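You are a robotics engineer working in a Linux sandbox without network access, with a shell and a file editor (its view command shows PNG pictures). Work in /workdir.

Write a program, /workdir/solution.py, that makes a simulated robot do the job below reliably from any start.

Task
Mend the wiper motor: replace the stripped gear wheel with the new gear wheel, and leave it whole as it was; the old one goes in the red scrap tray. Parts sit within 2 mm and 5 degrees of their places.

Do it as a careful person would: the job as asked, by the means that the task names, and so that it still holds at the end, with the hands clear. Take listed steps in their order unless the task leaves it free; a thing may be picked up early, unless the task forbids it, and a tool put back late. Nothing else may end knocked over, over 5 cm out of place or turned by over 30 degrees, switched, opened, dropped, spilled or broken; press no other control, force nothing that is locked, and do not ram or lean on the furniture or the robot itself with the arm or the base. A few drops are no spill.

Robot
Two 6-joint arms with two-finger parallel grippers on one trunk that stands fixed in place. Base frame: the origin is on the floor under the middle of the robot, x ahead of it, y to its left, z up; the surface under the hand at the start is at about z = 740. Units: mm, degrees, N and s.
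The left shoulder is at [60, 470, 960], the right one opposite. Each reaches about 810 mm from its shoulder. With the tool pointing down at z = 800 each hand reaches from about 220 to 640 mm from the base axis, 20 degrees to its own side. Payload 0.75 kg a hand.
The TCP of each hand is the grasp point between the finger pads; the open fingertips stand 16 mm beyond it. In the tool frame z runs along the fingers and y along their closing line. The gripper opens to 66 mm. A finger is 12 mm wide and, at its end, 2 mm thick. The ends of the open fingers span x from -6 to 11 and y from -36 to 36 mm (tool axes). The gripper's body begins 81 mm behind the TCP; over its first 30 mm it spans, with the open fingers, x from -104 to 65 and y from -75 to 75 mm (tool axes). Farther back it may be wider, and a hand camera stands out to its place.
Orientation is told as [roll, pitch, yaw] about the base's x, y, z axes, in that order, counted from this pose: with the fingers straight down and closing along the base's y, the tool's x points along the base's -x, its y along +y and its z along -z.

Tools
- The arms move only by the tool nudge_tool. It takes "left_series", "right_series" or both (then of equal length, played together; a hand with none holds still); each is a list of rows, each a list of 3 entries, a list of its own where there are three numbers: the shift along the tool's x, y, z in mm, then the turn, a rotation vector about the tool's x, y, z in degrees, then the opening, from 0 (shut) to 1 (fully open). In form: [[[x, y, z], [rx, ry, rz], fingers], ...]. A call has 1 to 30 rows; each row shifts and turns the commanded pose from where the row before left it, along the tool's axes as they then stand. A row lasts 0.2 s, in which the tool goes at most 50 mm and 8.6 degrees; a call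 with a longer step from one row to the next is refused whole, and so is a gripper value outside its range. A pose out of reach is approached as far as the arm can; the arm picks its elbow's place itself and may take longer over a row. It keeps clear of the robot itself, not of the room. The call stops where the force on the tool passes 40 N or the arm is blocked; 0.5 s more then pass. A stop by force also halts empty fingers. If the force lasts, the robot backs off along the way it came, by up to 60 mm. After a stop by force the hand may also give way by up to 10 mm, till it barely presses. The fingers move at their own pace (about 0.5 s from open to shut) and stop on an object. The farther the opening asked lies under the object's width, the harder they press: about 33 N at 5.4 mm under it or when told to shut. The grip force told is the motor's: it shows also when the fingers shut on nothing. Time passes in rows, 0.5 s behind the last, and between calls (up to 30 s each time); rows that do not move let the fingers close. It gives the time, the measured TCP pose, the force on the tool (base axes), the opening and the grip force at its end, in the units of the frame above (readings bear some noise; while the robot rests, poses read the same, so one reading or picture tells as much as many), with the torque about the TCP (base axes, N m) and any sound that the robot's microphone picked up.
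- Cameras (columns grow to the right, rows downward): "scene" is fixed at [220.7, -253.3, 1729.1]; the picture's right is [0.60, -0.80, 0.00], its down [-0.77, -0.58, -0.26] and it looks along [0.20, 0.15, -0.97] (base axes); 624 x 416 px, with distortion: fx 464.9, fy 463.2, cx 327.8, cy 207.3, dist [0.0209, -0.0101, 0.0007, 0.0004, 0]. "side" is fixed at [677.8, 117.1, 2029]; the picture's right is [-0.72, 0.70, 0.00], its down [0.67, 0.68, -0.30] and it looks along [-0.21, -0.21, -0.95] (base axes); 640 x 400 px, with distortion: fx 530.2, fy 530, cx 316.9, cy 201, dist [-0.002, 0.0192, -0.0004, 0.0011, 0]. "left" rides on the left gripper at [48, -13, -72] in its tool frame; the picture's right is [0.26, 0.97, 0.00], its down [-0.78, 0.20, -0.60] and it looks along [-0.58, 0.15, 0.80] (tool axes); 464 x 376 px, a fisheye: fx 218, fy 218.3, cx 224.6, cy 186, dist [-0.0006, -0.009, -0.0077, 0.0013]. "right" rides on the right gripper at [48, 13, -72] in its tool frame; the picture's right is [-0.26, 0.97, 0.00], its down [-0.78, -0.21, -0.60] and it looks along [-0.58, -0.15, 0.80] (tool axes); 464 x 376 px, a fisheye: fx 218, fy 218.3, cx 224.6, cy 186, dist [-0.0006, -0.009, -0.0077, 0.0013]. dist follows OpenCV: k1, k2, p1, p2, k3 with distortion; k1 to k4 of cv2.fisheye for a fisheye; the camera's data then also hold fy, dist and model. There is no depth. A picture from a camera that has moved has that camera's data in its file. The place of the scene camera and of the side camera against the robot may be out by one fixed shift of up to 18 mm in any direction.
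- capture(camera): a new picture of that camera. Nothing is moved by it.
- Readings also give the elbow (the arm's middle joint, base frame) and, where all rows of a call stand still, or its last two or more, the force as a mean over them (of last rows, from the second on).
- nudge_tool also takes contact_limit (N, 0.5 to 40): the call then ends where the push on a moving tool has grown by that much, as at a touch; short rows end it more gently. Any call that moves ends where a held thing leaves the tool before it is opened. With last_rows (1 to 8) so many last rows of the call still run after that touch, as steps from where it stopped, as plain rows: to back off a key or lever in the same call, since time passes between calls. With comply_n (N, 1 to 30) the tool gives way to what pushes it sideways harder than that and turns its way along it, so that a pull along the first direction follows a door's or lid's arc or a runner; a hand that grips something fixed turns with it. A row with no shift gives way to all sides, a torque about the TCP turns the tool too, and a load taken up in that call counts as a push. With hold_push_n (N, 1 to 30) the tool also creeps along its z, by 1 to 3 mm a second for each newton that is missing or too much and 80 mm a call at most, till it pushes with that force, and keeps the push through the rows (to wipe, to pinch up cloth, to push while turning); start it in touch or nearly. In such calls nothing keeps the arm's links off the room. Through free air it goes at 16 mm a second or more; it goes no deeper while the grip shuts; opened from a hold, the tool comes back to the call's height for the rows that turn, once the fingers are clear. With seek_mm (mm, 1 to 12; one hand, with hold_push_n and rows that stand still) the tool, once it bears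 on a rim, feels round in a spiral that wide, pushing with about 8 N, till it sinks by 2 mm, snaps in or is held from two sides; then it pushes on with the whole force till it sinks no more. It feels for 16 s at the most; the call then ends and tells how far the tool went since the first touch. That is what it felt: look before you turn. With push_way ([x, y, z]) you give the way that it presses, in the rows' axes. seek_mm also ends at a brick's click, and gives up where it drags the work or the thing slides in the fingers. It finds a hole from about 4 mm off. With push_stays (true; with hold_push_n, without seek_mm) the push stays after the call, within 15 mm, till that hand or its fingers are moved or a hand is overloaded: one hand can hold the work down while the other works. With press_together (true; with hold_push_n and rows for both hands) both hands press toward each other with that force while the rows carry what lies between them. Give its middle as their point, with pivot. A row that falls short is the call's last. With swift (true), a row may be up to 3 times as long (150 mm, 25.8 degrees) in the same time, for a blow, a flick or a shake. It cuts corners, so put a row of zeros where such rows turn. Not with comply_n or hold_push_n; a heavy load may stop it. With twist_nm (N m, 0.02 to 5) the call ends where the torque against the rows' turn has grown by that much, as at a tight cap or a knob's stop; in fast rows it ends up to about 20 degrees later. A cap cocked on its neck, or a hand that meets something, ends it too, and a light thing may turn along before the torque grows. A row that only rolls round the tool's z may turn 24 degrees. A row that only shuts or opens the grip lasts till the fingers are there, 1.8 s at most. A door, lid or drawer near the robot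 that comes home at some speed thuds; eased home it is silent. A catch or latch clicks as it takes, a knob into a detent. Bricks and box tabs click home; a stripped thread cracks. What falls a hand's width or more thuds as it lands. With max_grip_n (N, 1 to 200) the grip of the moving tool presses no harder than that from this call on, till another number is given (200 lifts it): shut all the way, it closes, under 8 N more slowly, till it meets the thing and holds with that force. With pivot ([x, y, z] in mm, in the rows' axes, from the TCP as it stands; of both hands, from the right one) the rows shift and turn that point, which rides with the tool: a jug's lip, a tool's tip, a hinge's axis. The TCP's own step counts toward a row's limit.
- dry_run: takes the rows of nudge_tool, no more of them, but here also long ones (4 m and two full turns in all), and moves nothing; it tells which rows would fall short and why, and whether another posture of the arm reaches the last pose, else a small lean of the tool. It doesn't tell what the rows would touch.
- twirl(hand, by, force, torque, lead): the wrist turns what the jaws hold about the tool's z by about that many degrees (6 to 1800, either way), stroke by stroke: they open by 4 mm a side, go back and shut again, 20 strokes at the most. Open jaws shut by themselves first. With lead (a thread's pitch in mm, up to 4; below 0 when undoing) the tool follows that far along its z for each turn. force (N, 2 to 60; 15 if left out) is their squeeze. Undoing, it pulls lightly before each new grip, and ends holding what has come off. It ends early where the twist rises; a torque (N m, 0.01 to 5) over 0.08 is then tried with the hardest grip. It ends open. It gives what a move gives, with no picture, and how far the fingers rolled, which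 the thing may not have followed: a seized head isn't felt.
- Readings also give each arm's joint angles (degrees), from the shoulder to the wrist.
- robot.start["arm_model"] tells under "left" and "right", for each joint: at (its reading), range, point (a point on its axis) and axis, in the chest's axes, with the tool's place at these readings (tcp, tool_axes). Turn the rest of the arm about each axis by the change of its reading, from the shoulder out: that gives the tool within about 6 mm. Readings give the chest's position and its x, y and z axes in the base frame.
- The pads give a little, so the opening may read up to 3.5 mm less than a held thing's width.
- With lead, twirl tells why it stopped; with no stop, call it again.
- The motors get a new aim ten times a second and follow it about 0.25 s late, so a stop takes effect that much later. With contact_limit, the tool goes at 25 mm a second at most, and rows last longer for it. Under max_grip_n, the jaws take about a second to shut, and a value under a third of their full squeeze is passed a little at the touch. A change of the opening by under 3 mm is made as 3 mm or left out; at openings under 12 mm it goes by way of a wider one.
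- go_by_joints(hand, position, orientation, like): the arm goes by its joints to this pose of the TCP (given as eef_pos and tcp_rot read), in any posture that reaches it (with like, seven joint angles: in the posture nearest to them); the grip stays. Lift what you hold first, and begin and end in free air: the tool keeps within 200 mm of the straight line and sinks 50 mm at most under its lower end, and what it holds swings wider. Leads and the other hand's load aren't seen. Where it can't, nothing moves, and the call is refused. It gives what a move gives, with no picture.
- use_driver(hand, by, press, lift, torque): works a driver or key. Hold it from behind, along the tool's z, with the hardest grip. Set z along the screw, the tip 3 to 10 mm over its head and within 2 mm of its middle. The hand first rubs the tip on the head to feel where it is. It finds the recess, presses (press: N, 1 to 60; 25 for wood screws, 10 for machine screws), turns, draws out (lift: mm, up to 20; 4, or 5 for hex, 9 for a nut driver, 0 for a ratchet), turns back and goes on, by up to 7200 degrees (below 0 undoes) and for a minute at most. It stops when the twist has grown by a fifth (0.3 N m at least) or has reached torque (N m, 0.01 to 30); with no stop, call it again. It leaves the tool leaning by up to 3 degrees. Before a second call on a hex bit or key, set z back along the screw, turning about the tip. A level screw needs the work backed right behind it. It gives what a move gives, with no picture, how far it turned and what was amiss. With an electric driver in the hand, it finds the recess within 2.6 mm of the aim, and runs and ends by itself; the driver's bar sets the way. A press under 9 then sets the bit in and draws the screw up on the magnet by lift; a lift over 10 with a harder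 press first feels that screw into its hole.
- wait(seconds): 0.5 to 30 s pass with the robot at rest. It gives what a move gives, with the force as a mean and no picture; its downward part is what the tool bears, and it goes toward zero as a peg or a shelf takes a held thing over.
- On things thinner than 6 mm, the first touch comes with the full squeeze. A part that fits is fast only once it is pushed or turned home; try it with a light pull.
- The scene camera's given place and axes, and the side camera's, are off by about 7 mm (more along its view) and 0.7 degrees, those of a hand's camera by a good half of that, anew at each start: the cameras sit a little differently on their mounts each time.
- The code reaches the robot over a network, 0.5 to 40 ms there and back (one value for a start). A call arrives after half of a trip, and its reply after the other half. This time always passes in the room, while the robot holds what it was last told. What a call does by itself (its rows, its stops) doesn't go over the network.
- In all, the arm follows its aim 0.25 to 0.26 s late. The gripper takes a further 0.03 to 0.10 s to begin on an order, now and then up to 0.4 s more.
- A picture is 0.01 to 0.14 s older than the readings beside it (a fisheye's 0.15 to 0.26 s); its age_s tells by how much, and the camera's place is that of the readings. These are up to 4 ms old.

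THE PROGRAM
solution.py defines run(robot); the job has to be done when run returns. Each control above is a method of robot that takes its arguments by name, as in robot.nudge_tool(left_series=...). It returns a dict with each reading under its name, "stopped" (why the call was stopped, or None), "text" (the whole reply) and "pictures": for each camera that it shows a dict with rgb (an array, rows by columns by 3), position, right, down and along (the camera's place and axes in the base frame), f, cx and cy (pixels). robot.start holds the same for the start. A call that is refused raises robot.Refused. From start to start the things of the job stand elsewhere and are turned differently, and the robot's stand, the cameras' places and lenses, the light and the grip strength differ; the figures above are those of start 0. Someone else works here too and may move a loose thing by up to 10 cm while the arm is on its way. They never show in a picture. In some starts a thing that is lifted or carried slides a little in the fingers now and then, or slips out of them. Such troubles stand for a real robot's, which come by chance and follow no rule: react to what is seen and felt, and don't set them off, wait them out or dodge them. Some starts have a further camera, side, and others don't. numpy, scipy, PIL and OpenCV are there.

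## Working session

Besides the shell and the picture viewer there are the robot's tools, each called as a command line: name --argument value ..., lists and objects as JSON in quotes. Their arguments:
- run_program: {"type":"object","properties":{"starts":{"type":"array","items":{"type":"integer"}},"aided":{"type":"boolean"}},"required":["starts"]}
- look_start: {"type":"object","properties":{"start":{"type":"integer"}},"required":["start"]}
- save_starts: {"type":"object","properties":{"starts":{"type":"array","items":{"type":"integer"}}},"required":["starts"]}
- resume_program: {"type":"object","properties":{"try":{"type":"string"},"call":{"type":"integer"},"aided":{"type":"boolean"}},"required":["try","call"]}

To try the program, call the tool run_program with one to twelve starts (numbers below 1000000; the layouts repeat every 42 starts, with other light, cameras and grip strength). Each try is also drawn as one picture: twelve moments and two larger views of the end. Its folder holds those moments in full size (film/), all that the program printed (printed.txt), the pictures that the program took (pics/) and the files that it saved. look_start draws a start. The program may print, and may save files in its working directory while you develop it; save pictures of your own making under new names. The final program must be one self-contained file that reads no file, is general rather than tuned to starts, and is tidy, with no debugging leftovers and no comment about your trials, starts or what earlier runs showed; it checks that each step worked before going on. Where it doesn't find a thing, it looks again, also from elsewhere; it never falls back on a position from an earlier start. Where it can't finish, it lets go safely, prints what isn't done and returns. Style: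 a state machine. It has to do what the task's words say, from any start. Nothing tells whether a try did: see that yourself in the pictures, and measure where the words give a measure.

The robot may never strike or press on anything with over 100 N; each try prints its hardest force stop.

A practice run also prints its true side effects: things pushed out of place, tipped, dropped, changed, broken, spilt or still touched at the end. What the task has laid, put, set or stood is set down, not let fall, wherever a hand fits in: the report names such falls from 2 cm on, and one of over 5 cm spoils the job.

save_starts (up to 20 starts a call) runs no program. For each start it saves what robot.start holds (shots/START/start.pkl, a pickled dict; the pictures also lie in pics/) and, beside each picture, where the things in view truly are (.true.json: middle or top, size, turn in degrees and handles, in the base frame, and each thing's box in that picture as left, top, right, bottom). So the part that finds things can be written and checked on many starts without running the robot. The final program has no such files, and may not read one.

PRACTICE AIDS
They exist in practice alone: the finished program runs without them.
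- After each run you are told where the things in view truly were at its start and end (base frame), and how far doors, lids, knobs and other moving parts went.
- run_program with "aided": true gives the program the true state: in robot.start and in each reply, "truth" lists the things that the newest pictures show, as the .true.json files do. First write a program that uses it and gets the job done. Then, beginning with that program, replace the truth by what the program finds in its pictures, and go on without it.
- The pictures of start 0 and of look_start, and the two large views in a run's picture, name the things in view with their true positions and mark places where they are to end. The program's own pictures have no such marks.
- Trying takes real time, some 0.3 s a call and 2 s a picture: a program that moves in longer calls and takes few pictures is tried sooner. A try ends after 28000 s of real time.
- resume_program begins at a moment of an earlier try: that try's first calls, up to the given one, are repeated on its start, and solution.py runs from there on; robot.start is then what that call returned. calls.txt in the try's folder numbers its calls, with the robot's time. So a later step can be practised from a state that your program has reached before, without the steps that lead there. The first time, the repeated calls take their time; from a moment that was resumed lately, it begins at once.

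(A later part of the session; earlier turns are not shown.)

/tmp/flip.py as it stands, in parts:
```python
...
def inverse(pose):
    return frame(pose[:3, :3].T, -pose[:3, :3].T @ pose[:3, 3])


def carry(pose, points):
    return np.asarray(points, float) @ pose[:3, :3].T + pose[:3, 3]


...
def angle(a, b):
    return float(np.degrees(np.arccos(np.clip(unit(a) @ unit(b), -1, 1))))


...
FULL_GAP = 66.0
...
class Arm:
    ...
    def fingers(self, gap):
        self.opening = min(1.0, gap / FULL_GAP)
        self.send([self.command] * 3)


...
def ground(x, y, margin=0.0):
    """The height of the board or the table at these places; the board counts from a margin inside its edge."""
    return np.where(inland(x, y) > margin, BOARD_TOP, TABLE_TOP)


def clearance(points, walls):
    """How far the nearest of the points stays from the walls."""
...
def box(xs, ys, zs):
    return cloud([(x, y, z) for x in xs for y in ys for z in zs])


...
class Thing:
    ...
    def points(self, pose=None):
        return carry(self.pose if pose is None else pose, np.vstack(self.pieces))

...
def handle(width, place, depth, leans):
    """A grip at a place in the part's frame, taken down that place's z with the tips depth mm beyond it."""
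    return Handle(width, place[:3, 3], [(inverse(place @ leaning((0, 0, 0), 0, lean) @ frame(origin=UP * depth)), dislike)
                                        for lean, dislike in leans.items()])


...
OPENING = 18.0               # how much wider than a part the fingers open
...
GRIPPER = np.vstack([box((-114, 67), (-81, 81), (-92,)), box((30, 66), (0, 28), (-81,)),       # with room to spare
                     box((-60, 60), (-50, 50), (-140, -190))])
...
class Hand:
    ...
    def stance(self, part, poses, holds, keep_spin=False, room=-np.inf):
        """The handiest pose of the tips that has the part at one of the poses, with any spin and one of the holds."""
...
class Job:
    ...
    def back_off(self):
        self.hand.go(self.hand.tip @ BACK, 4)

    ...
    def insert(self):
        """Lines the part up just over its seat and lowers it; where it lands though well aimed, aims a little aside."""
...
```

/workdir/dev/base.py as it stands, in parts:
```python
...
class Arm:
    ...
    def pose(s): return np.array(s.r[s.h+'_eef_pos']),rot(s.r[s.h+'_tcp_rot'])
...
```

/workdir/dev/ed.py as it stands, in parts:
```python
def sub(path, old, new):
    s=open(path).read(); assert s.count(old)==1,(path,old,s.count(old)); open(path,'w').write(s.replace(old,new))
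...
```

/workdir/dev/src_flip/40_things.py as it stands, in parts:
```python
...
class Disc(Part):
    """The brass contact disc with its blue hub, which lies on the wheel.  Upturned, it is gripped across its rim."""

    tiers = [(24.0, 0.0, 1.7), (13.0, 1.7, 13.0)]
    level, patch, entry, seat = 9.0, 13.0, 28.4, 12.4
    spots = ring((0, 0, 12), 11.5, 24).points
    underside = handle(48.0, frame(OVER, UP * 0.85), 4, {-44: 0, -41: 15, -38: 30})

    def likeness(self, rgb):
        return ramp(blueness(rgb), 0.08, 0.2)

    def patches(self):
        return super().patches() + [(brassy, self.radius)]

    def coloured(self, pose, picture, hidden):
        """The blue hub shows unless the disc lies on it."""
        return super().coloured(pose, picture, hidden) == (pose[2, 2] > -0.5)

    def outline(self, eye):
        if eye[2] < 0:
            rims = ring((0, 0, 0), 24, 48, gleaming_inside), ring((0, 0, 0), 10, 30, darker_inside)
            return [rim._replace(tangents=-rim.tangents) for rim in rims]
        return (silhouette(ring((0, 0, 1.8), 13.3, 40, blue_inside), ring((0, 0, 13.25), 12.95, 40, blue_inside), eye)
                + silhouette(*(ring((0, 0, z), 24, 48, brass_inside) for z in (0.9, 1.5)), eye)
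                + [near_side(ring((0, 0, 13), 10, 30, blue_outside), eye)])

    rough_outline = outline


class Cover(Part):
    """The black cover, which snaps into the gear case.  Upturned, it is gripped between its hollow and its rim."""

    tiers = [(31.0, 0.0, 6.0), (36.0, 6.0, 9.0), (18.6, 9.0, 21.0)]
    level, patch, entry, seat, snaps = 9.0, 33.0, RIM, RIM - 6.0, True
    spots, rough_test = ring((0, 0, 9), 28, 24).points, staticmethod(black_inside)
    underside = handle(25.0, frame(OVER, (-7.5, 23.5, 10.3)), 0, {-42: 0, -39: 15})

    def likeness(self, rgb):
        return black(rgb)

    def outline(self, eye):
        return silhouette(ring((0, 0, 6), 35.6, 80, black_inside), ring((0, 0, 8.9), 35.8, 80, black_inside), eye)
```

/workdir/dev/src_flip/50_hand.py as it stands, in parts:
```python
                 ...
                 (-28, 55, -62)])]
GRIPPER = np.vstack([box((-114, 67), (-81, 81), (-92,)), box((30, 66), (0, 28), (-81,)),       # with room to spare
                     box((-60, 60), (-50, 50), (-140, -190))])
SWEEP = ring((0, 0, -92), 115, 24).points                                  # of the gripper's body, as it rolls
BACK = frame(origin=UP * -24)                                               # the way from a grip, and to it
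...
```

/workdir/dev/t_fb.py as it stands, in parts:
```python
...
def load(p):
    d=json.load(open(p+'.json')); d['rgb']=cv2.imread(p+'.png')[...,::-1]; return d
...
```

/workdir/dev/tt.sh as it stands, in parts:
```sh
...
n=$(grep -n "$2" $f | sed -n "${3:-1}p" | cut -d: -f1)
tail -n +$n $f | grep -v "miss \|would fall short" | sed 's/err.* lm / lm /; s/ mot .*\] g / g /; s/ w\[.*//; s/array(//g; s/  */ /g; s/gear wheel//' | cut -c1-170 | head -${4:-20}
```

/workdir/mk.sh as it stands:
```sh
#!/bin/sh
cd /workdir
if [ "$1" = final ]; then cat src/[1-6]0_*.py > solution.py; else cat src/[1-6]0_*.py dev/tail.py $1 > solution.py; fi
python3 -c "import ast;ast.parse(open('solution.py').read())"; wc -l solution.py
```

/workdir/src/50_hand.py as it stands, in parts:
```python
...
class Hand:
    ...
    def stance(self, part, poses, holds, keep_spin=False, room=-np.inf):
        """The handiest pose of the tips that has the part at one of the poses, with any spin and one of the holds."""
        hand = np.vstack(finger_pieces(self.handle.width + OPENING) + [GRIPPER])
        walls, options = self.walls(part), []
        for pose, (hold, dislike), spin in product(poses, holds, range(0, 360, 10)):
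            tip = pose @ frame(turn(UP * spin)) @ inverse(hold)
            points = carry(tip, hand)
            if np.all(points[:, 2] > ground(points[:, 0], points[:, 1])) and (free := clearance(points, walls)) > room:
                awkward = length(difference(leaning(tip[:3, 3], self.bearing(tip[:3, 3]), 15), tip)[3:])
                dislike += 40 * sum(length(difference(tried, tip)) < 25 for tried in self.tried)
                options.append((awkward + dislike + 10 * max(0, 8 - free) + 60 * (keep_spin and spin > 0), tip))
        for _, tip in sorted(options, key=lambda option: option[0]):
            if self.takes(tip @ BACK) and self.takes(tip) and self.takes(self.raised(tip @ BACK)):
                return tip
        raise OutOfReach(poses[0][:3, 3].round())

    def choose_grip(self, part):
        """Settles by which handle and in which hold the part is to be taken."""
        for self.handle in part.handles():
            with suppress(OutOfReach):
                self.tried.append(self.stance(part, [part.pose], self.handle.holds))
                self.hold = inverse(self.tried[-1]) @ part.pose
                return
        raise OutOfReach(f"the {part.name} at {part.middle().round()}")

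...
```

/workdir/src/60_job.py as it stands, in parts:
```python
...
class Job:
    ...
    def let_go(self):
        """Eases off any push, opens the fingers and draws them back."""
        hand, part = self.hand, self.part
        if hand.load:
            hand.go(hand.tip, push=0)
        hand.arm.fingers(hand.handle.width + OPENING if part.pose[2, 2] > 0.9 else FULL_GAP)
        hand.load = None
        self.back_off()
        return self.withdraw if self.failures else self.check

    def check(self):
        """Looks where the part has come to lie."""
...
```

```bash
cd /workdir && for r in 320,386 435,497 518,568 633,678; do sed -n ${r}p runs/041_start42001/trace.txt | grep -v "would fall short\|  miss" | sed 's/err.* lm / lm /; s/ mot .*\] F / F /; s/ w\[.*//; s/array(//g; s/  */ /g' | cut -c1-230 | grep -v "^ cover True"; echo; done
```

```text
== grasp cover t 228.8
62 c343 grasp tip [ -40.5 -108.8 778.4] lm 0.96/38 F [-1.1 -4.1 0.9] g 42.9 [] g[319, -116, 762]/180
63 c345 grasp tip [ -33.1 -115.2 768.1] lm 0.97/38 F [-0.4 0.1 -0.3] g 42.9 [] g[319, -116, 762]/180
64 c347 grasp tip [ -31.9 -119.7 762.4] lm 0.99/38 F [ 2. 2.3 -0.7] g 42.9 [] g[319, -116, 762]/180
65 c349 grasp tip [ -33.7 -123.1 761.8] lm 0.97/38 F [-1.1 -2.8 -0.5] g 42.9 [] g[319, -116, 762]/180
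66 c351 grasp tip [ -33. -117.8 766.1] lm 0.96/38 F [-0.4 0.5 1.5] g 42.9 [] g[319, -116, 762]/180
67 c353 grasp tip [ -34.2 -120. 761.9] lm 0.99/38 F [-0.1 0.8 1.9] g 42.9 [] g[319, -115, 763]/179
68 c355 grasp tip [ -33.7 -119.7 762.3] lm 0.96/38 F [-0.7 1.7 6.1] g 24.0 [] g[320, -116, 763]/179
== pick_up cover t 242.7
69 c357 pick_up tip [ -34. -120.1 775.1] lm 0.99/38 F [ 1.6 3.1 -0.8] g 23.4 cov foot [ -57.6 -126.8 4.6] ax [ 0.7 -1. ] hold [ 7.6 41.7 6.4] [-38.4 -0.1] [('cov', 0.0), ('cov', 0.02)] g[320, -118, 775]/175
== park cover t 245.3
70 c388 park tip [ -78. -127.4 888.8] lm 0.84/38 F [1. 0.4 1.1] g 23.1 cov foot [ -69.9 -101.8 106.3] ax [ 39.2 -38.5] hold [ 7.6 41.7 6.4] [-38.4 -0.1] [('cov', 0.02), ('cov', 0.12)] g[315, -100, 889]/79
71 c390 park tip [ -80.7 -127.1 791.7] lm 0.61/12 F [-0.1 -2.1 1.4] g 23.1 cov foot [ -71.9 -102.8 9.2] ax [ 39.5 -38.3] hold [ 7.6 41.7 6.4] [-38.4 -0.1] [('cov', 0.0), ('cov', 0.04)] g[313, -100, 792]/79
72 c392 park tip [ -78.4 -124. 787.3] lm 0.61/12 F [-1.4 -4.9 6.1] g 23.1 cov foot [-69.6 -99.7 5.1] ax [ 39.4 -38.3] hold [ 7.6 41.7 6.4] [-38.4 -0.1] [('cov', 0.02), ('cov', 0.02)] g[315, -96, 788]/79
== let_go cover t 264.7
== check cover t 273.1
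73 c400 check tip [ -65.2 -103.6 861.8] lm 0.85/80 F [-0.1 -0.6 -0.3] g 66.0 [] g[341, -104, 762]/180
 cover False [0.13, 0.06, 0.05, 0.01] ([ -63.2, -105.2, 789.2]), [ 39.5, -38.6]))
74 c403 check tip [ 6.1 -142. 834.8] lm 0.91/38 F [-2.8 -2.3 0.3] g 66.0 [('cov', 0.29), ('cov', 0.15), ('cov', 0.14)] g[341, -104, 762]/180

== grasp cover t 314.0
81 c457 grasp tip [ -53.9 -113.9 778.7] lm 0.93/38 F [-1. -2.2 0.3] g 42.9 [] g[306, -121, 762]/180
82 c459 grasp tip [ -47.4 -118.8 768.8] lm 0.92/38 F [-0.1 1.1 0.7] g 42.9 [] g[306, -121, 762]/180
83 c461 grasp tip [ -45.8 -125.3 762.3] lm 0.94/38 F [ 1.2 -0.1 -0.1] g 42.9 [] g[306, -121, 762]/180
84 c463 grasp tip [ -47.5 -124.9 762.7] lm 0.99/38 F [-2.2 -4.3 1. ] g 42.9 [] g[305, -121, 762]/180
85 c465 grasp tip [ -47. -124.2 764.3] lm 0.97/38 F [-1. -2.5 4.1] g 22.8 [] g[308, -123, 763]/178
== pick_up cover t 324.7
86 c467 pick_up tip [ -46.6 -125.6 778.3] lm 0.96/38 F [-0.5 -2. -0.4] g 21.3 cov foot [ -69.7 -134.6 6. ] ax [ 0.4 -0.7] hold [ 7.4 42.1 8.9] [-38.3 -0.2] [('cov', 0.0), ('cov', 0.09)] g[307, -125, 775]/177
== park cover t 327.3
87 c498 park tip [ -79.5 -125.1 891.2] lm 0.81/34 F [0.2 0.1 0.7] g 21.3 cov foot [ -69.5 -100.9 108.2] ax [ 39.1 -38.6] hold [ 7.4 42.1 8.9] [-38.3 -0.2] [('cov', 0.1), ('cov', 0.1)] g[317, -100, 892]/73
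88 c500 park tip [ -79.9 -123.1 793.3] lm 0.60/15 F [ 0.1 -1.9 0.5] g 21.3 cov foot [ -69.5 -100.2 10.3] ax [ 39.8 -38.3] hold [ 7.4 42.1 8.9] [-38.3 -0.2] [('cov', 0.0), ('cov', 0.04)] g[316, -98, 794]/74
89 c502 park tip [ -80.7 -125. 785.5] lm 0.64/12 F [-1.6 -4.8 1.7] g 21.3 cov foot [ -70.2 -102.3 2.7] ax [ 39.5 -38.4] hold [ 7.4 42.1 8.9] [-38.3 -0.2] [('cov', 0.02), ('cov', 0.04)] g[315, -99, 787]/73
90 c504 park tip [ -80.9 -125. 785.1] lm 0.61/12 F [-0.6 -5.1 0.4] g 21.3 cov foot [ -70.3 -102.4 2.4] ax [ 39.2 -38.6] hold [ 7.4 42.1 8.9] [-38.3 -0.2] [('cov', 0.02), ('cov', 0.04)] g[315, -99, 787]/73
== let_go cover t 349.0
== check cover t 357.6
91 c512 check tip [ -66.3 -106. 859. ] lm 0.83/79 F [-1.3 -1.2 -0.4] g 66.0 [] g[331, -116, 762]/180
 cover False [0.23, 0.17, 0.15, 0.1] ([ -63.9, -107.8, 786.2]), [ 39.3, -38.9]))
92 c515 check tip [ -5.7 -152.6 838.6] lm 0.93/38 F [0.9 0.2 0.8] g 66.0 [('cov', 0.25), ('cov', 0.22), ('cov', 0.21)] g[331, -116, 762]/180

== grasp cover t 378.9
95 c540 grasp tip [ -66.7 -138.1 780.8] lm 0.72/3 F [-0.1 -0.7 0.9] g 42.9 [] g[331, -116, 762]/180
96 c542 grasp tip [ -71.7 -129.1 768.1] lm 0.62/0 F [-0.6 -0.9 1.5] g 42.9 [] g[331, -116, 762]/180
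97 c544 grasp tip [ -71.1 -125.3 762.6] lm 0.62/0 F [-1.1 -1.2 0.4] g 42.9 [] g[331, -116, 762]/180
98 c546 grasp tip [ -69.6 -125.5 763.4] lm 0.62/0 F [-1.5 -0.1 1. ] g 42.9 [] g[331, -116, 762]/180
99 c548 grasp tip [ -72.2 -125.8 762.6] lm 0.62/0 F [-0.2 -0.5 0.5] g 42.9 [] g[331, -116, 762]/180
100 c550 grasp tip [ -71.9 -125.6 763.2] lm 0.62/0 F [-1.4 -1.1 0.7] g 22.8 [] g[330, -113, 763]/178
== pick_up cover t 390.8
101 c552 pick_up tip [ -71.2 -124.8 777.8] lm 1.00/20 F [-1.5 -1.6 -0.3] g 22.8 cov foot [ -47. -122.1 6.3] ax [ 0. -0.8] hold [-19.4 9.1 -15.2] [-36.1 0.2] [('cov', 0.04), ('cov', 0.08)] g[330, -113, 777]/178
== park cover t 393.4
102 c568 park tip [ -82.6 -107.7 888.6] lm 0.81/37 F [-0.8 -3.2 0.3] g 22.5 cov foot [-73.6 -82.3 105.4] ax [ 41.1 -37.7] hold [-19.4 9.1 -15.2] [-36.1 0.2] [('cov', 0.06), ('cov', 0.1)] g[311, -80, 889]/80
103 c570 park tip [ -86.4 -109. 793.6] lm 0.55/12 F [ 0.3 2. -0.4] g 22.5 cov foot [-77.2 -84.8 10.4] ax [ 41.7 -37.4] hold [-19.4 9.1 -15.2] [-36.1 0.2] [('cov', 0.06), ('cov', 0.08)] g[307, -81, 793]/80
104 c572 park tip [ -86.7 -108.2 790.2] lm 0.55/10 F [-0.4 -4.9 2.4] g 22.5 cov foot [-77.4 -84.1 6.9] ax [ 41.5 -37.5] hold [-19.4 9.1 -15.2] [-36.1 0.2] [('cov', 0.04), ('cov', 0.1)] g[307, -80, 790]/80
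== let_go cover t 410.0
== check cover t 418.4
105 c580 check tip [-74.8 -86.6 863.2] lm 0.82/62 F [-1.3 -0.3 -0.7] g 65.7 [] g[315, -75, 762]/180
 cover False [0.19, 0.13, 0.12, 0.05] ([-70.8, -89.4, 790.5]), [ 41.6, -37.7]))
106 c583 check tip [ -25. -112.1 836.8] lm 0.91/48 F [-2.3 -2. -0.1] g 65.7 [('cov', 0.17), ('cov', 0.12), ('cov', 0.09)] g[315, -75, 762]/180

== grasp cover t 474.5
116 c656 grasp tip [ -52.8 -106.1 775.1] lm 0.92/1 F [1.8 1.1 0.3] g 42.6 [] g[315, -74, 762]/180
117 c658 grasp tip [ -60.1 -107.1 766.2] lm 0.93/0 F [ 4.3 1.9 -0.7] g 42.6 [] g[315, -74, 762]/180
118 c660 grasp tip [ -65.4 -109.4 762.4] lm 0.96/0 F [ 3.5 3.3 -0.1] g 42.6 [] g[315, -74, 763]/180
119 c662 grasp tip [ -65.2 -110.2 762.7] lm 0.81/7 F [3.2 1.9 3. ] g 22.2 [] g[314, -76, 763]/178
== pick_up cover t 483.1
120 c664 pick_up tip [ -65.6 -111.6 777. ] lm 0.92/2 F [ 2.4 3.3 -0.8] g 22.2 cov foot [-64.5 -89.6 9.4] ax [4. 0.2] hold [6.1 0.4 1.8] [-41.4 0.1] [('cov', 0.44), ('cov', 0.6)] g[315, -76, 777]/177
== park cover t 485.7
121 c682 park tip [ -79.7 -106.2 892.7] lm 0.80/34 F [0. 3.3 0.5] g 22.2 cov foot [-74. -79.9 108.3] ax [ 39.8 -35.8] hold [6.2 0.4 2.5] [-41.9 -0. ] [('cov', 0.65)] g[313, -78, 894]/77
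122 c684 park tip [ -82.6 -109. 794.7] lm 0.44/11 F [-0.6 -2. 0.8] g 22.2 cov foot [-77.1 -84. 10.4] ax [ 40.1 -35.9] hold [6.3 0.3 2.5] [-42.2 0. ] [('cov', 0.61)] g[310, -81, 796]/78
123 c686 park tip [ -81.7 -108.7 786.1] lm 0.57/9 F [-0.5 0.4 3.2] g 22.2 cov foot [-76.2 -83.8 2. ] ax [ 39.9 -36.1] hold [6.5 0.3 2.4] [-42.4 0. ] [('cov', 0.61)] g[311, -80, 788]/79
== let_go cover t 502.5
== check cover t 510.9
124 c694 check tip [-71.1 -86.3 858.4] lm 0.83/63 F [-0.3 -0.3 0.2] g 65.7 [] g[294, -106, 762]/180
 cover False [0.1, 0.09, 0.07, 0.05] ([-70. , -88.7, 786.4]), [ 39.9, -36.5]))
125 c697 check tip [ -42.1 -140.8 837. ] lm 0.86/51 F [ 0.5 0.2 -0.1] g 65.7 [('cov', 0.18), ('cov', 0.21), ('cov', 0.22)] g[294, -106, 762]/180
```

```bash
cd /workdir && cat dev/slips.py; cat dev/x_drop.py; grep -l "left the tool\|has left the fingers" runs/*/printed.txt | wc -l; ls runs | wc -l; for f in $(grep -l "left the tool\|has left the fingers" runs/*/printed.txt); do d=$(dirname $f); inj=$(grep -c "_rng\|_DROP\|TOPPLE" $d/solution.py); echo "$d inj=$inj $(grep -c 'left the tool\|has left the fingers' $f) $(grep -o '^done\|^not done\|cannot go on.*' $f | tr '\n' ' ' | cut -c1-110)"; done
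```

```text
import glob,re,sys
for d in sorted(glob.glob('/workdir/runs/0*/trace.txt')):
    run=d[14:-10]
    if run[:3]<'014': continue
    L=[l for l in open(d)]; st=''; t0=0; foot=''; tp=0
    for k,l in enumerate(L):
        if m:=re.match(r'== (\w+) (.*) t ([\d.]+)',l):
            if m[1] in ('pick_up','draw_out'): t0=float(m[3])
            if m[1]=='recover' and any('left the' in x for x in L[k-3:k]):
                nxt=next((x for x in L[k:] if re.match(r'\d+ c',x)),''); t=re.search(r' [ncgs](\[\d+, -?\d+, \d+\]/\d+)',nxt); tip=re.search(r'tip (\[[^\]]*\])',nxt)
                print(run,st,m[2][:5],'dt %.0f'%(float(m[3])-t0),'last tip',foot,'next tip',tip and re.sub(r'\.\d*|  +',' ',tip[1]),t and t[1])
            st=m[1]
        if m:=re.match(r'\d+ c\d+ \w+ tip (\[[^\]]*\])',l): foot=re.sub(r'\.\d*|  +',' ',m[1])
# fault injection: lets go of the load at a random moment while it is carried
import os, time
_rng = np.random.default_rng(int(time.time() * 1000) % 2**31); _LEFT = {'cover': 2, 'contact disc': 2, 'stripped gear wheel': 1, 'new gear wheel': 1}
_send = Arm.send
def _dropping(s, poses):
    J = _JOB[0]; H = J and J.hand
    if H and H.load and s is H.arm and _LEFT.get(H.load.name) and len(poses) > 5 and not H.load.seated:
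        if _rng.random() < (len(poses) - 4) * {'line_up': 0.04, 'insert': 0.04}.get(_STATE[0], 0.012):
            _LEFT[H.load.name] -= 1; k = int(_rng.integers(1, len(poses) - 3))
            _send(s, poses[:k]); s.opening = (s.gap + 14) / 66; _send(s, poses[k:k + 2])
            _say('   DROP', H.load.name, H.tip[:3, 3]); raise Stopped(f'drop {H.load.name[:3]} {_STATE[0]} {H.tip[:3, 3].round()}')
    _send(s, poses)
Arm.send = _dropping
22
164
runs/008_start0 inj=0 1 cannot go on: Failed the stripped gear wheel is not to be found not done 
runs/015_start6 inj=0 1 done 
runs/016_start9 inj=0 1 cannot go on (OutOfReach): [-110. -200.  950.] not done 
runs/019_start10 inj=0 1 done 
runs/020_start8 inj=0 1 done 
runs/021_start17 inj=0 1 done 
runs/021_start19 inj=0 1 cannot go on (Failed): the new gear wheel is not to be found cannot go on (OutOfReach): [584.  32. 921.] canno
runs/021_start24 inj=0 1 done 
runs/030_start33 inj=3 1 cannot go on (Failed): there is no room for the cover cannot go on (Failed): there is no room for the cover no
runs/031_start33 inj=4 1 not done 
runs/032_start69 inj=0 1 done 
runs/034_start111 inj=3 1 cannot go on (Failed): too many attempts not done 
runs/035_start202 inj=0 2 done 
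runs/035_start204 inj=0 1 done 
runs/035_start205 inj=0 1 done 
runs/035_start211 inj=0 1 done 
runs/036_start42010 inj=0 1 done 
runs/037_start42009 inj=0 2 done 
runs/038_start42013 inj=0 1 done 
runs/038_start42022 inj=0 1 done 
runs/040_start42025 inj=0 1 cannot go on (Failed): the contact disc is not to be found not done 
runs/041_start42001 inj=6 1 not done 
```

```bash
cd /workdir && cp dev/src_flip/* src/ && cat dev/ed.py && python3 - <<'E'
import sys; sys.path.insert(0,'dev')
from ed import *
sub(H, '''GRIPPER = np.vstack([box((-114, 67), (-81, 81), (-92,)), box((30, 66), (0, 28), (-81,)),       # with room to spare
                     box((-60, 60), (-50, 50), (-140, -190))])
''', '''GRIPPER = np.vstack([box((-114, 67), (-81, 81), (z,)) for z in (-92, -130, -170)]           # with room to spare
                    + [box((30, 66), (0, 28), (-81,))])
''')
sub(H, '''            if np.all(points[:, 2] > ground(points[:, 0], points[:, 1])) and (free := clearance(points, walls)) > room:
''', '''            if (np.all(points[:, 2] > ground(points[:, 0], points[:, 1])) and (free := clearance(points, walls)) > room
                    and (free > 0 or clearance(carry(tip, GRIPPER), walls) > 0)):
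''')
sub(H, '''                self.tried.append(self.stance(part, [part.pose], self.handle.holds))
                self.hold = inverse(self.tried[-1]) @ part.pose
                return
''', '''                tip = self.stance(part, [part.pose], self.handle.holds)
                if self.handle is part.underside:       # it is taken to be spun so that the grip is at the tips
                    part.pose = min((tip @ hold for hold, _ in self.handle.holds),
                                    key=lambda pose: angle(pose[:3, 2], part.pose[:3, 2]))
                self.hold, self.tried = inverse(tip) @ part.pose, self.tried + [tip]
                return
''')
sub(J, '''        hand.arm.fingers(hand.handle.width + OPENING if part.pose[2, 2] > 0.9 else FULL_GAP)
        hand.load = None
        self.back_off()
        if hand.handle is self.cover.underside:
            self.back_off()
''', '''        hollow = hand.handle is self.cover.underside        # the cover then falls to where the fingers were
        hand.arm.fingers(hand.handle.width + (8 if hollow else OPENING if part.pose[2, 2] > 0.9 else FULL_GAP))
        hand.load = None
        for _ in range(3 if hollow else 1):
            self.back_off()
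''')
sub(T, "{-44: 0, -41: 15, -38: 30})", "{-44: 0, -41: 15, -38: 30, 0: 250})")
sub(T, "{-42: 0, -39: 15})", "{-42: 0, -39: 15, 0: 250})")
E
./mk.sh dev/x_flip.py
```

```text
def sub(path, old, new):
    s=open(path).read(); assert s.count(old)==1,(path,old,s.count(old)); open(path,'w').write(s.replace(old,new))
def between(path,a,b,new):
    s=open(path).read(); i=s.index(a); j=s.index(b,i) if b else len(s); open(path,'w').write(s[:i]+new+s[j:])
G,A,P,T,H,J=['/workdir/src/'+n for n in '10_geometry.py 20_arm.py 30_picture.py 40_things.py 50_hand.py 60_job.py'.split()]
1739 solution.py
```

run_program --starts '[42025,42001,42002,42003]' --aided true

```text
start 42025: the program ran to its end; ended at 667 s after 864 calls; force stops 0; side effects: none; picture: runs/042_start42025/film.png
truly, at the start (base frame, mm): new gear wheel middle [326.0, -232.0, 779.0], turned -160.0 degrees; gear case cover middle [427.0, -41.0, 805.0], turned -90.0 degrees; scrap top [469.0, -270.0, 756.0], turned 10.0 degrees; wiper motor middle [442.0, -87.0, 778.0], turned -90.0 degrees; yellow work board middle [452.0, -60.0, 761.0], turned -90.0 degrees; red scrap tray middle [469.0, -270.0, 767.0], turned 10.0 degrees
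truly, at the end (base frame, mm): new gear wheel middle [326.0, -232.0, 779.0], turned -160.0 degrees; contact disc middle [339.0, 22.0, 758.0], turned 133.0 degrees; gear case cover middle [370.0, -127.0, 762.0], turned -92.0 degrees; stripped gear wheel middle [426.0, -41.0, 783.0], turned -89.0 degrees; scrap top [469.0, -270.0, 756.0], turned 10.0 degrees; wiper motor middle [441.0, -87.0, 778.0], turned -90.0 degrees; red scrap tray middle [469.0, -270.0, 767.0], turned 10.0 degrees; yellow work board middle [452.0, -60.0, 761.0], turned -90.0 degrees
stopped: stopped in row 5 (right hand): the held thing left the tool; the commanded pose is now the measured one
cannot go on (Failed): there is no room for the contact disc
cannot go on (Failed): there is no room for the contact disc
not done: the new gear wheel is not in its place; the contact disc is not in its place; the cover is not in its place; the stripped gear wheel is not in the scrap tray
appr:cov park:cov appr:con park:con [con 0/0] TOPPLE appr:con park:con [con 180/180] appr:con park:con [con 0/0] TOPPLE appr:cov park:cov [cov 180/180] appr:cov park:cov [cov 180/180] appr:cov park:cov [cov 180/180] appr:cov park:cov [cov 180/180] appr:cov park:cov reco:cov [cov 180/180] TOPPLE appr:con park:con [con 180/180] appr:con park:con give:con park:con give:con lowe:con with:con looks 150

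start 42001: the program ran to its end; ended at 179 s after 334 calls; force stops 0; side effects: none; picture: runs/042_start42001/film.png
truly, at the start (base frame, mm): new gear wheel middle [336.0, -230.0, 779.0], turned 155.0 degrees; gear case cover middle [377.0, 9.0, 805.0], turned -90.0 degrees; scrap top [457.0, -215.0, 756.0], turned -90.0 degrees; red scrap tray middle [457.0, -215.0, 767.0], turned -90.0 degrees; wiper motor middle [392.0, -37.0, 778.0], turned -90.0 degrees; yellow work board middle [402.0, -10.0, 761.0], turned -90.0 degrees
truly, at the end (base frame, mm): new gear wheel middle [336.0, -230.0, 779.0], turned 155.0 degrees; contact disc middle [296.0, 73.0, 758.0], turned -100.0 degrees; gear case cover middle [310.0, -82.0, 762.0], turned -92.0 degrees; stripped gear wheel middle [377.0, 10.0, 783.0], turned -90.0 degrees; scrap top [457.0, -215.0, 756.0], turned -90.0 degrees; wiper motor middle [391.0, -36.0, 778.0], turned -90.0 degrees; red scrap tray middle [457.0, -215.0, 767.0], turned -90.0 degrees; yellow work board middle [402.0, -10.0, 761.0], turned -90.0 degrees
stopped: stopped in row 10 (right hand): the held thing left the tool; the commanded pose is now the measured one
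cannot go on (Failed): there is no room for the contact disc
cannot go on (Failed): there is no room for the contact disc
not done: the new gear wheel is not in its place; the contact disc is not in its place; the cover is not in its place; the stripped gear wheel is not in the scrap tray
appr:cov park:cov appr:con park:con reco:con [con 0/0] TOPPLE appr:con park:con give:con park:con give:con lowe:con with:con looks 41

start 42002: the program ran to its end; ended at 1347 s after 1279 calls; force stops 3, the hardest at 40 N; side effects: none; picture: runs/042_start42002/film.png
truly, at the start (base frame, mm): new gear wheel middle [330.0, -309.0, 779.0], turned -136.0 degrees; gear case cover middle [427.0, -41.0, 805.0], turned -90.0 degrees; scrap top [507.0, -265.0, 756.0], turned -90.0 degrees; wiper motor middle [442.0, -87.0, 778.0], turned -90.0 degrees; yellow work board middle [452.0, -60.0, 761.0], turned -90.0 degrees; red scrap tray middle [507.0, -265.0, 767.0], turned -90.0 degrees
truly, at the end (base frame, mm): new gear wheel middle [363.0, -436.0, 766.0], turned -1.0 degrees; contact disc middle [358.0, 39.0, 758.0], turned 35.0 degrees; gear case cover middle [342.0, -139.0, 762.0], turned 156.0 degrees; stripped gear wheel middle [427.0, -41.0, 783.0], turned -89.0 degrees; scrap top [507.0, -265.0, 756.0], turned -90.0 degrees; wiper motor middle [441.0, -87.0, 778.0], turned -90.0 degrees; yellow work board middle [452.0, -60.0, 761.0], turned -90.0 degrees; red scrap tray middle [507.0, -265.0, 767.0], turned -90.0 degrees
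truly, parts that move: brown spares carton left bottom flap turns from 90 (shut) to 0 (open) degrees: 0 at the start, 0 to 0 on the way, 0 at the end; brown spares carton back bottom flap turns from 90 (shut) to 0 (open) degrees: 0 at the start, 0 to 0 on the way, 0 at the end
stopped: the arm was held up
stopped: stopped in row 1 (right hand): the force on the tool passed its limit at 40 N (the readings are from after the stop); the commanded pose is now the measured one
stopped: stopped in row 1 (right hand): the force on the tool passed its limit at 40 N (the readings are from after the stop); the commanded pose is now the measured one
the fingers shut to 20 mm: that is not the grip sought on the cover
stopped: the arm fell short
stopped: stopped in row 1 (right hand): the force on the tool passed its limit at 40 N (the readings are from after the stop); the commanded pose is now the measured one
stopped: the cover has left the fingers
not done: the new gear wheel is not in its place; the contact disc is not in its place; the cover is not in its place; the stripped gear wheel is not in the scrap tray
appr:cov park:cov appr:con park:con [con 0/0] TOPPLE appr:con park:con [con 180/180] appr:con [con 180/180] appr:con park:con [con 180/180] appr:con [con 180/180] appr:con park:con [con 0/0] TOPPLE appr:cov park:cov [cov 180/180] appr:cov park:cov [cov 180/180] appr:cov park:cov [cov 180/180] appr:cov park:cov [cov 180/180] appr:cov park:cov [cov 180/180] TOPPLE appr:con reco:con [con 0/0] appr:cov reco:cov [cov 180/180] appr:cov reco:cov [cov 180/180] appr:cov [cov 180/180] appr:cov park:cov [cov 180/180] TOPPLE appr:cov park:cov [cov 180/180] appr:cov park:cov reco:cov [cov 78/180] appr:cov reco:cov [cov 180/180] appr:cov park:cov [cov 180/180] appr:cov reco:cov [cov 180/180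] with:cov looks 314

start 42003: the program ran to its end; ended at 985 s after 864 calls; force stops 1, the hardest at 40 N; side effects: wm wheel on the floor; picture: runs/042_start42003/film.png
truly, at the start (base frame, mm): new gear wheel middle [312.0, -53.0, 779.0], turned 109.0 degrees; gear case cover middle [427.0, 9.0, 805.0], turned -90.0 degrees; scrap top [507.0, -215.0, 756.0], turned -90.0 degrees; wiper motor middle [442.0, -37.0, 778.0], turned -90.0 degrees; yellow work board middle [452.0, -10.0, 761.0], turned -90.0 degrees; red scrap tray middle [507.0, -215.0, 767.0], turned -90.0 degrees
truly, at the end (base frame, mm): new gear wheel middle [380.0, -408.0, 26.0], turned -148.0 degrees; contact disc middle [340.0, -280.0, 758.0], turned 51.0 degrees; gear case cover middle [404.0, -132.0, 762.0], turned 95.0 degrees; stripped gear wheel middle [427.0, 10.0, 783.0], turned -90.0 degrees; scrap top [502.0, -215.0, 756.0], turned -91.0 degrees; wiper motor middle [442.0, -37.0, 778.0], turned -90.0 degrees; red scrap tray middle [502.0, -215.0, 767.0], turned -91.0 degrees; yellow work board middle [452.0, -10.0, 761.0], turned -90.0 degrees
stopped: the cover has left the fingers
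stopped: stopped in row 9 (right hand): the held thing left the tool; the commanded pose is now the measured one
stopped: stopped in row 1 (right hand): the force on the tool passed its limit at 40 N (the readings are from after the stop); the commanded pose is now the measured one
not done: the new gear wheel is not in its place; the contact disc is not in its place; the cover is not in its place; the stripped gear wheel is not in the scrap tray
appr:cov park:cov appr:con park:con [con 0/0] TOPPLE appr:con park:con [con 180/180] appr:con park:con [con 0/0] TOPPLE appr:cov park:cov [cov 180/180] appr:cov park:cov [cov 180/180] appr:cov reco:cov [cov 180/180] appr:cov park:cov reco:cov [cov 180/180] appr:cov reco:cov [cov 180/180] TOPPLE appr:con park:con [con 180/180] appr:con park:con [con 0/0] appr:cov park:cov [cov 0/0] TOPPLE appr:cov park:cov [cov 180/180] appr:cov park:cov [cov 180/180] appr:cov park:cov [cov 180/180] appr:cov park:cov [cov 180/180] appr:cov park:cov [cov 180/180] with:cov looks 233
```

```bash
cd /workdir && cat > /tmp/k.py <<'E'
import pickle, re, numpy as np
for run in ('042_start42025','042_start42001','042_start42002','042_start42003'):
    L=pickle.load(open(f'runs/{run}/log.pkl','rb')); last={}
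    print(run)
    for i,e in enumerate(L):
        for t in e['truth'] or []:
            if t['name'] in ('new gear wheel','red scrap tray'):
                c=np.array(t['centre'],float)
                if t['name'] in last and np.linalg.norm(c-last[t['name']][1])>2.5:
                    j=last[t['name']][0]
                    print('  ',t['name'],'moved between looks',j,i,last[t['name']][1],c,t['tilt'],'|',[(L[k]['tag'],L[k]['load']) for k in range(j,i+1)][:8])
                last[t['name']]=(i,c)
    st=''
    for l in open(f'runs/{run}/trace.txt'):
        if l.startswith('=='): st=l.strip()
        if 'passed its limit' in l or 'left the tool' in l: print('  ',st,'->',l.strip()[:110])
E
python3 /tmp/k.py
```

```text
042_start42025
   == park cover t 515.9 -> REPLY 527 stopped in row 5 (right hand): the held thing left the tool; the commanded pose is now the measured 
042_start42001
   == park contact disc t 98.8 -> REPLY 94 stopped in row 10 (right hand): the held thing left the tool; the commanded pose is now the measured 
042_start42002
   new gear wheel moved between looks 207 208 [ 330. -309.  779.] [ 346. -334.  773.] 47 | [('grasp', None), ('grasp', None)]
   new gear wheel moved between looks 208 209 [ 346. -334.  773.] [ 363. -436.  766.] 143 | [('grasp', None), ('grasp', None)]
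   == grasp cover t 880.9 -> REPLY 928 stops so far: 1, the hardest at 40 N | stopped in row 1 (right hand): the force on the tool passed i
   == grasp cover t 926.0 -> REPLY 966 stops so far: 2, the hardest at 40 N | stopped in row 1 (right hand): the force on the tool passed i
   == grasp cover t 1203.7 -> REPLY 1175 stops so far: 3, the hardest at 40 N | stopped in row 1 (right hand): the force on the tool passed 
042_start42003
   new gear wheel moved between looks 130 131 [312. -53. 779.] [311. -85. 774.] 46 | [('park', 'contact disc'), ('check', None)]
   red scrap tray moved between looks 156 157 [ 505. -215.  767.] [ 502. -216.  767.] 0 | [('grasp', None), ('pick_up', 'cover')]
   new gear wheel moved between looks 170 171 [311. -86. 773.] [324. -42. 774.] 46 | [('grasp', None), ('grasp', None)]
   new gear wheel moved between looks 171 172 [324. -42. 774.] [ 382. -411.   27.] 141 | [('grasp', None), ('pick_up', 'cover')]
   new gear wheel moved between looks 172 173 [ 382. -411.   27.] [ 380. -408.   26.] 143 | [('pick_up', 'cover'), ('park', 'cover')]
   == park cover t 417.1 -> REPLY 398 stopped in row 9 (right hand): the held thing left the tool; the commanded pose is now the measured 
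   == grasp cover t 450.2 -> REPLY 429 stops so far: 1, the hardest at 40 N | stopped in row 1 (right hand): the force on the tool passed i
```

View /workdir/runs/042_start42003/film.png

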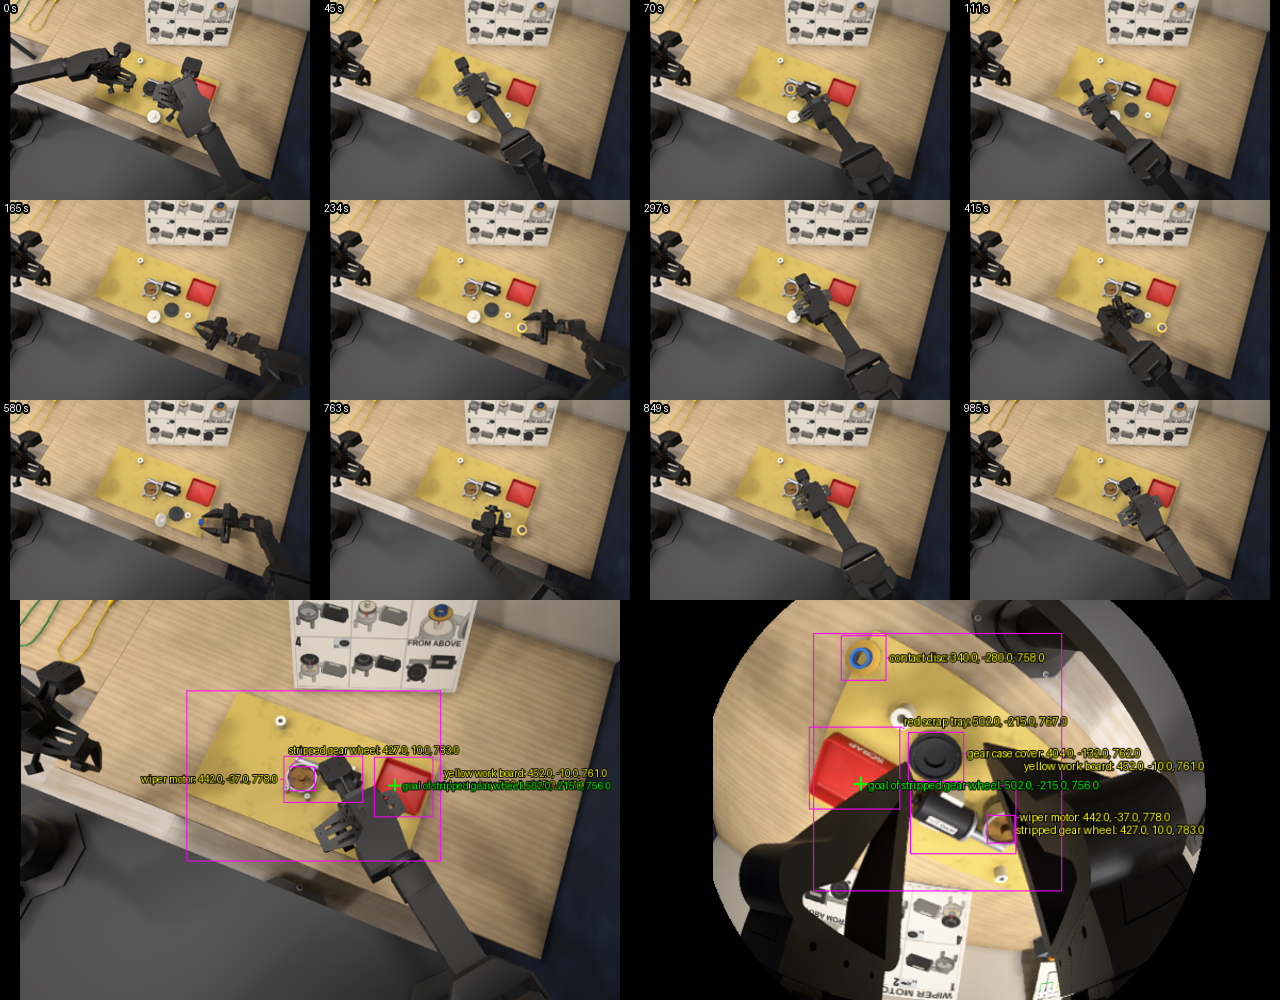

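```bash
cd /workdir && cp src/* dev/src_flip/ && cp dev/src_036/* src/ && ./mk.sh final && cmp solution.py dev/final_036.py && echo "identical to the validated build"; grep -n "truth\|open(\|pickle\|_rng\|TOPPLE" solution.py; python3 dev/unused.py
```

```text
1588 solution.py
identical to the validated build
never read: ['_']
brass_inside {'outer'}
brown_inside {'outer'}
motor_outline {'eye'}
long: []
no doc: ['__init__', 'read', '__init__', 'rough_outline', '__init__', '__init__', 'run']
```

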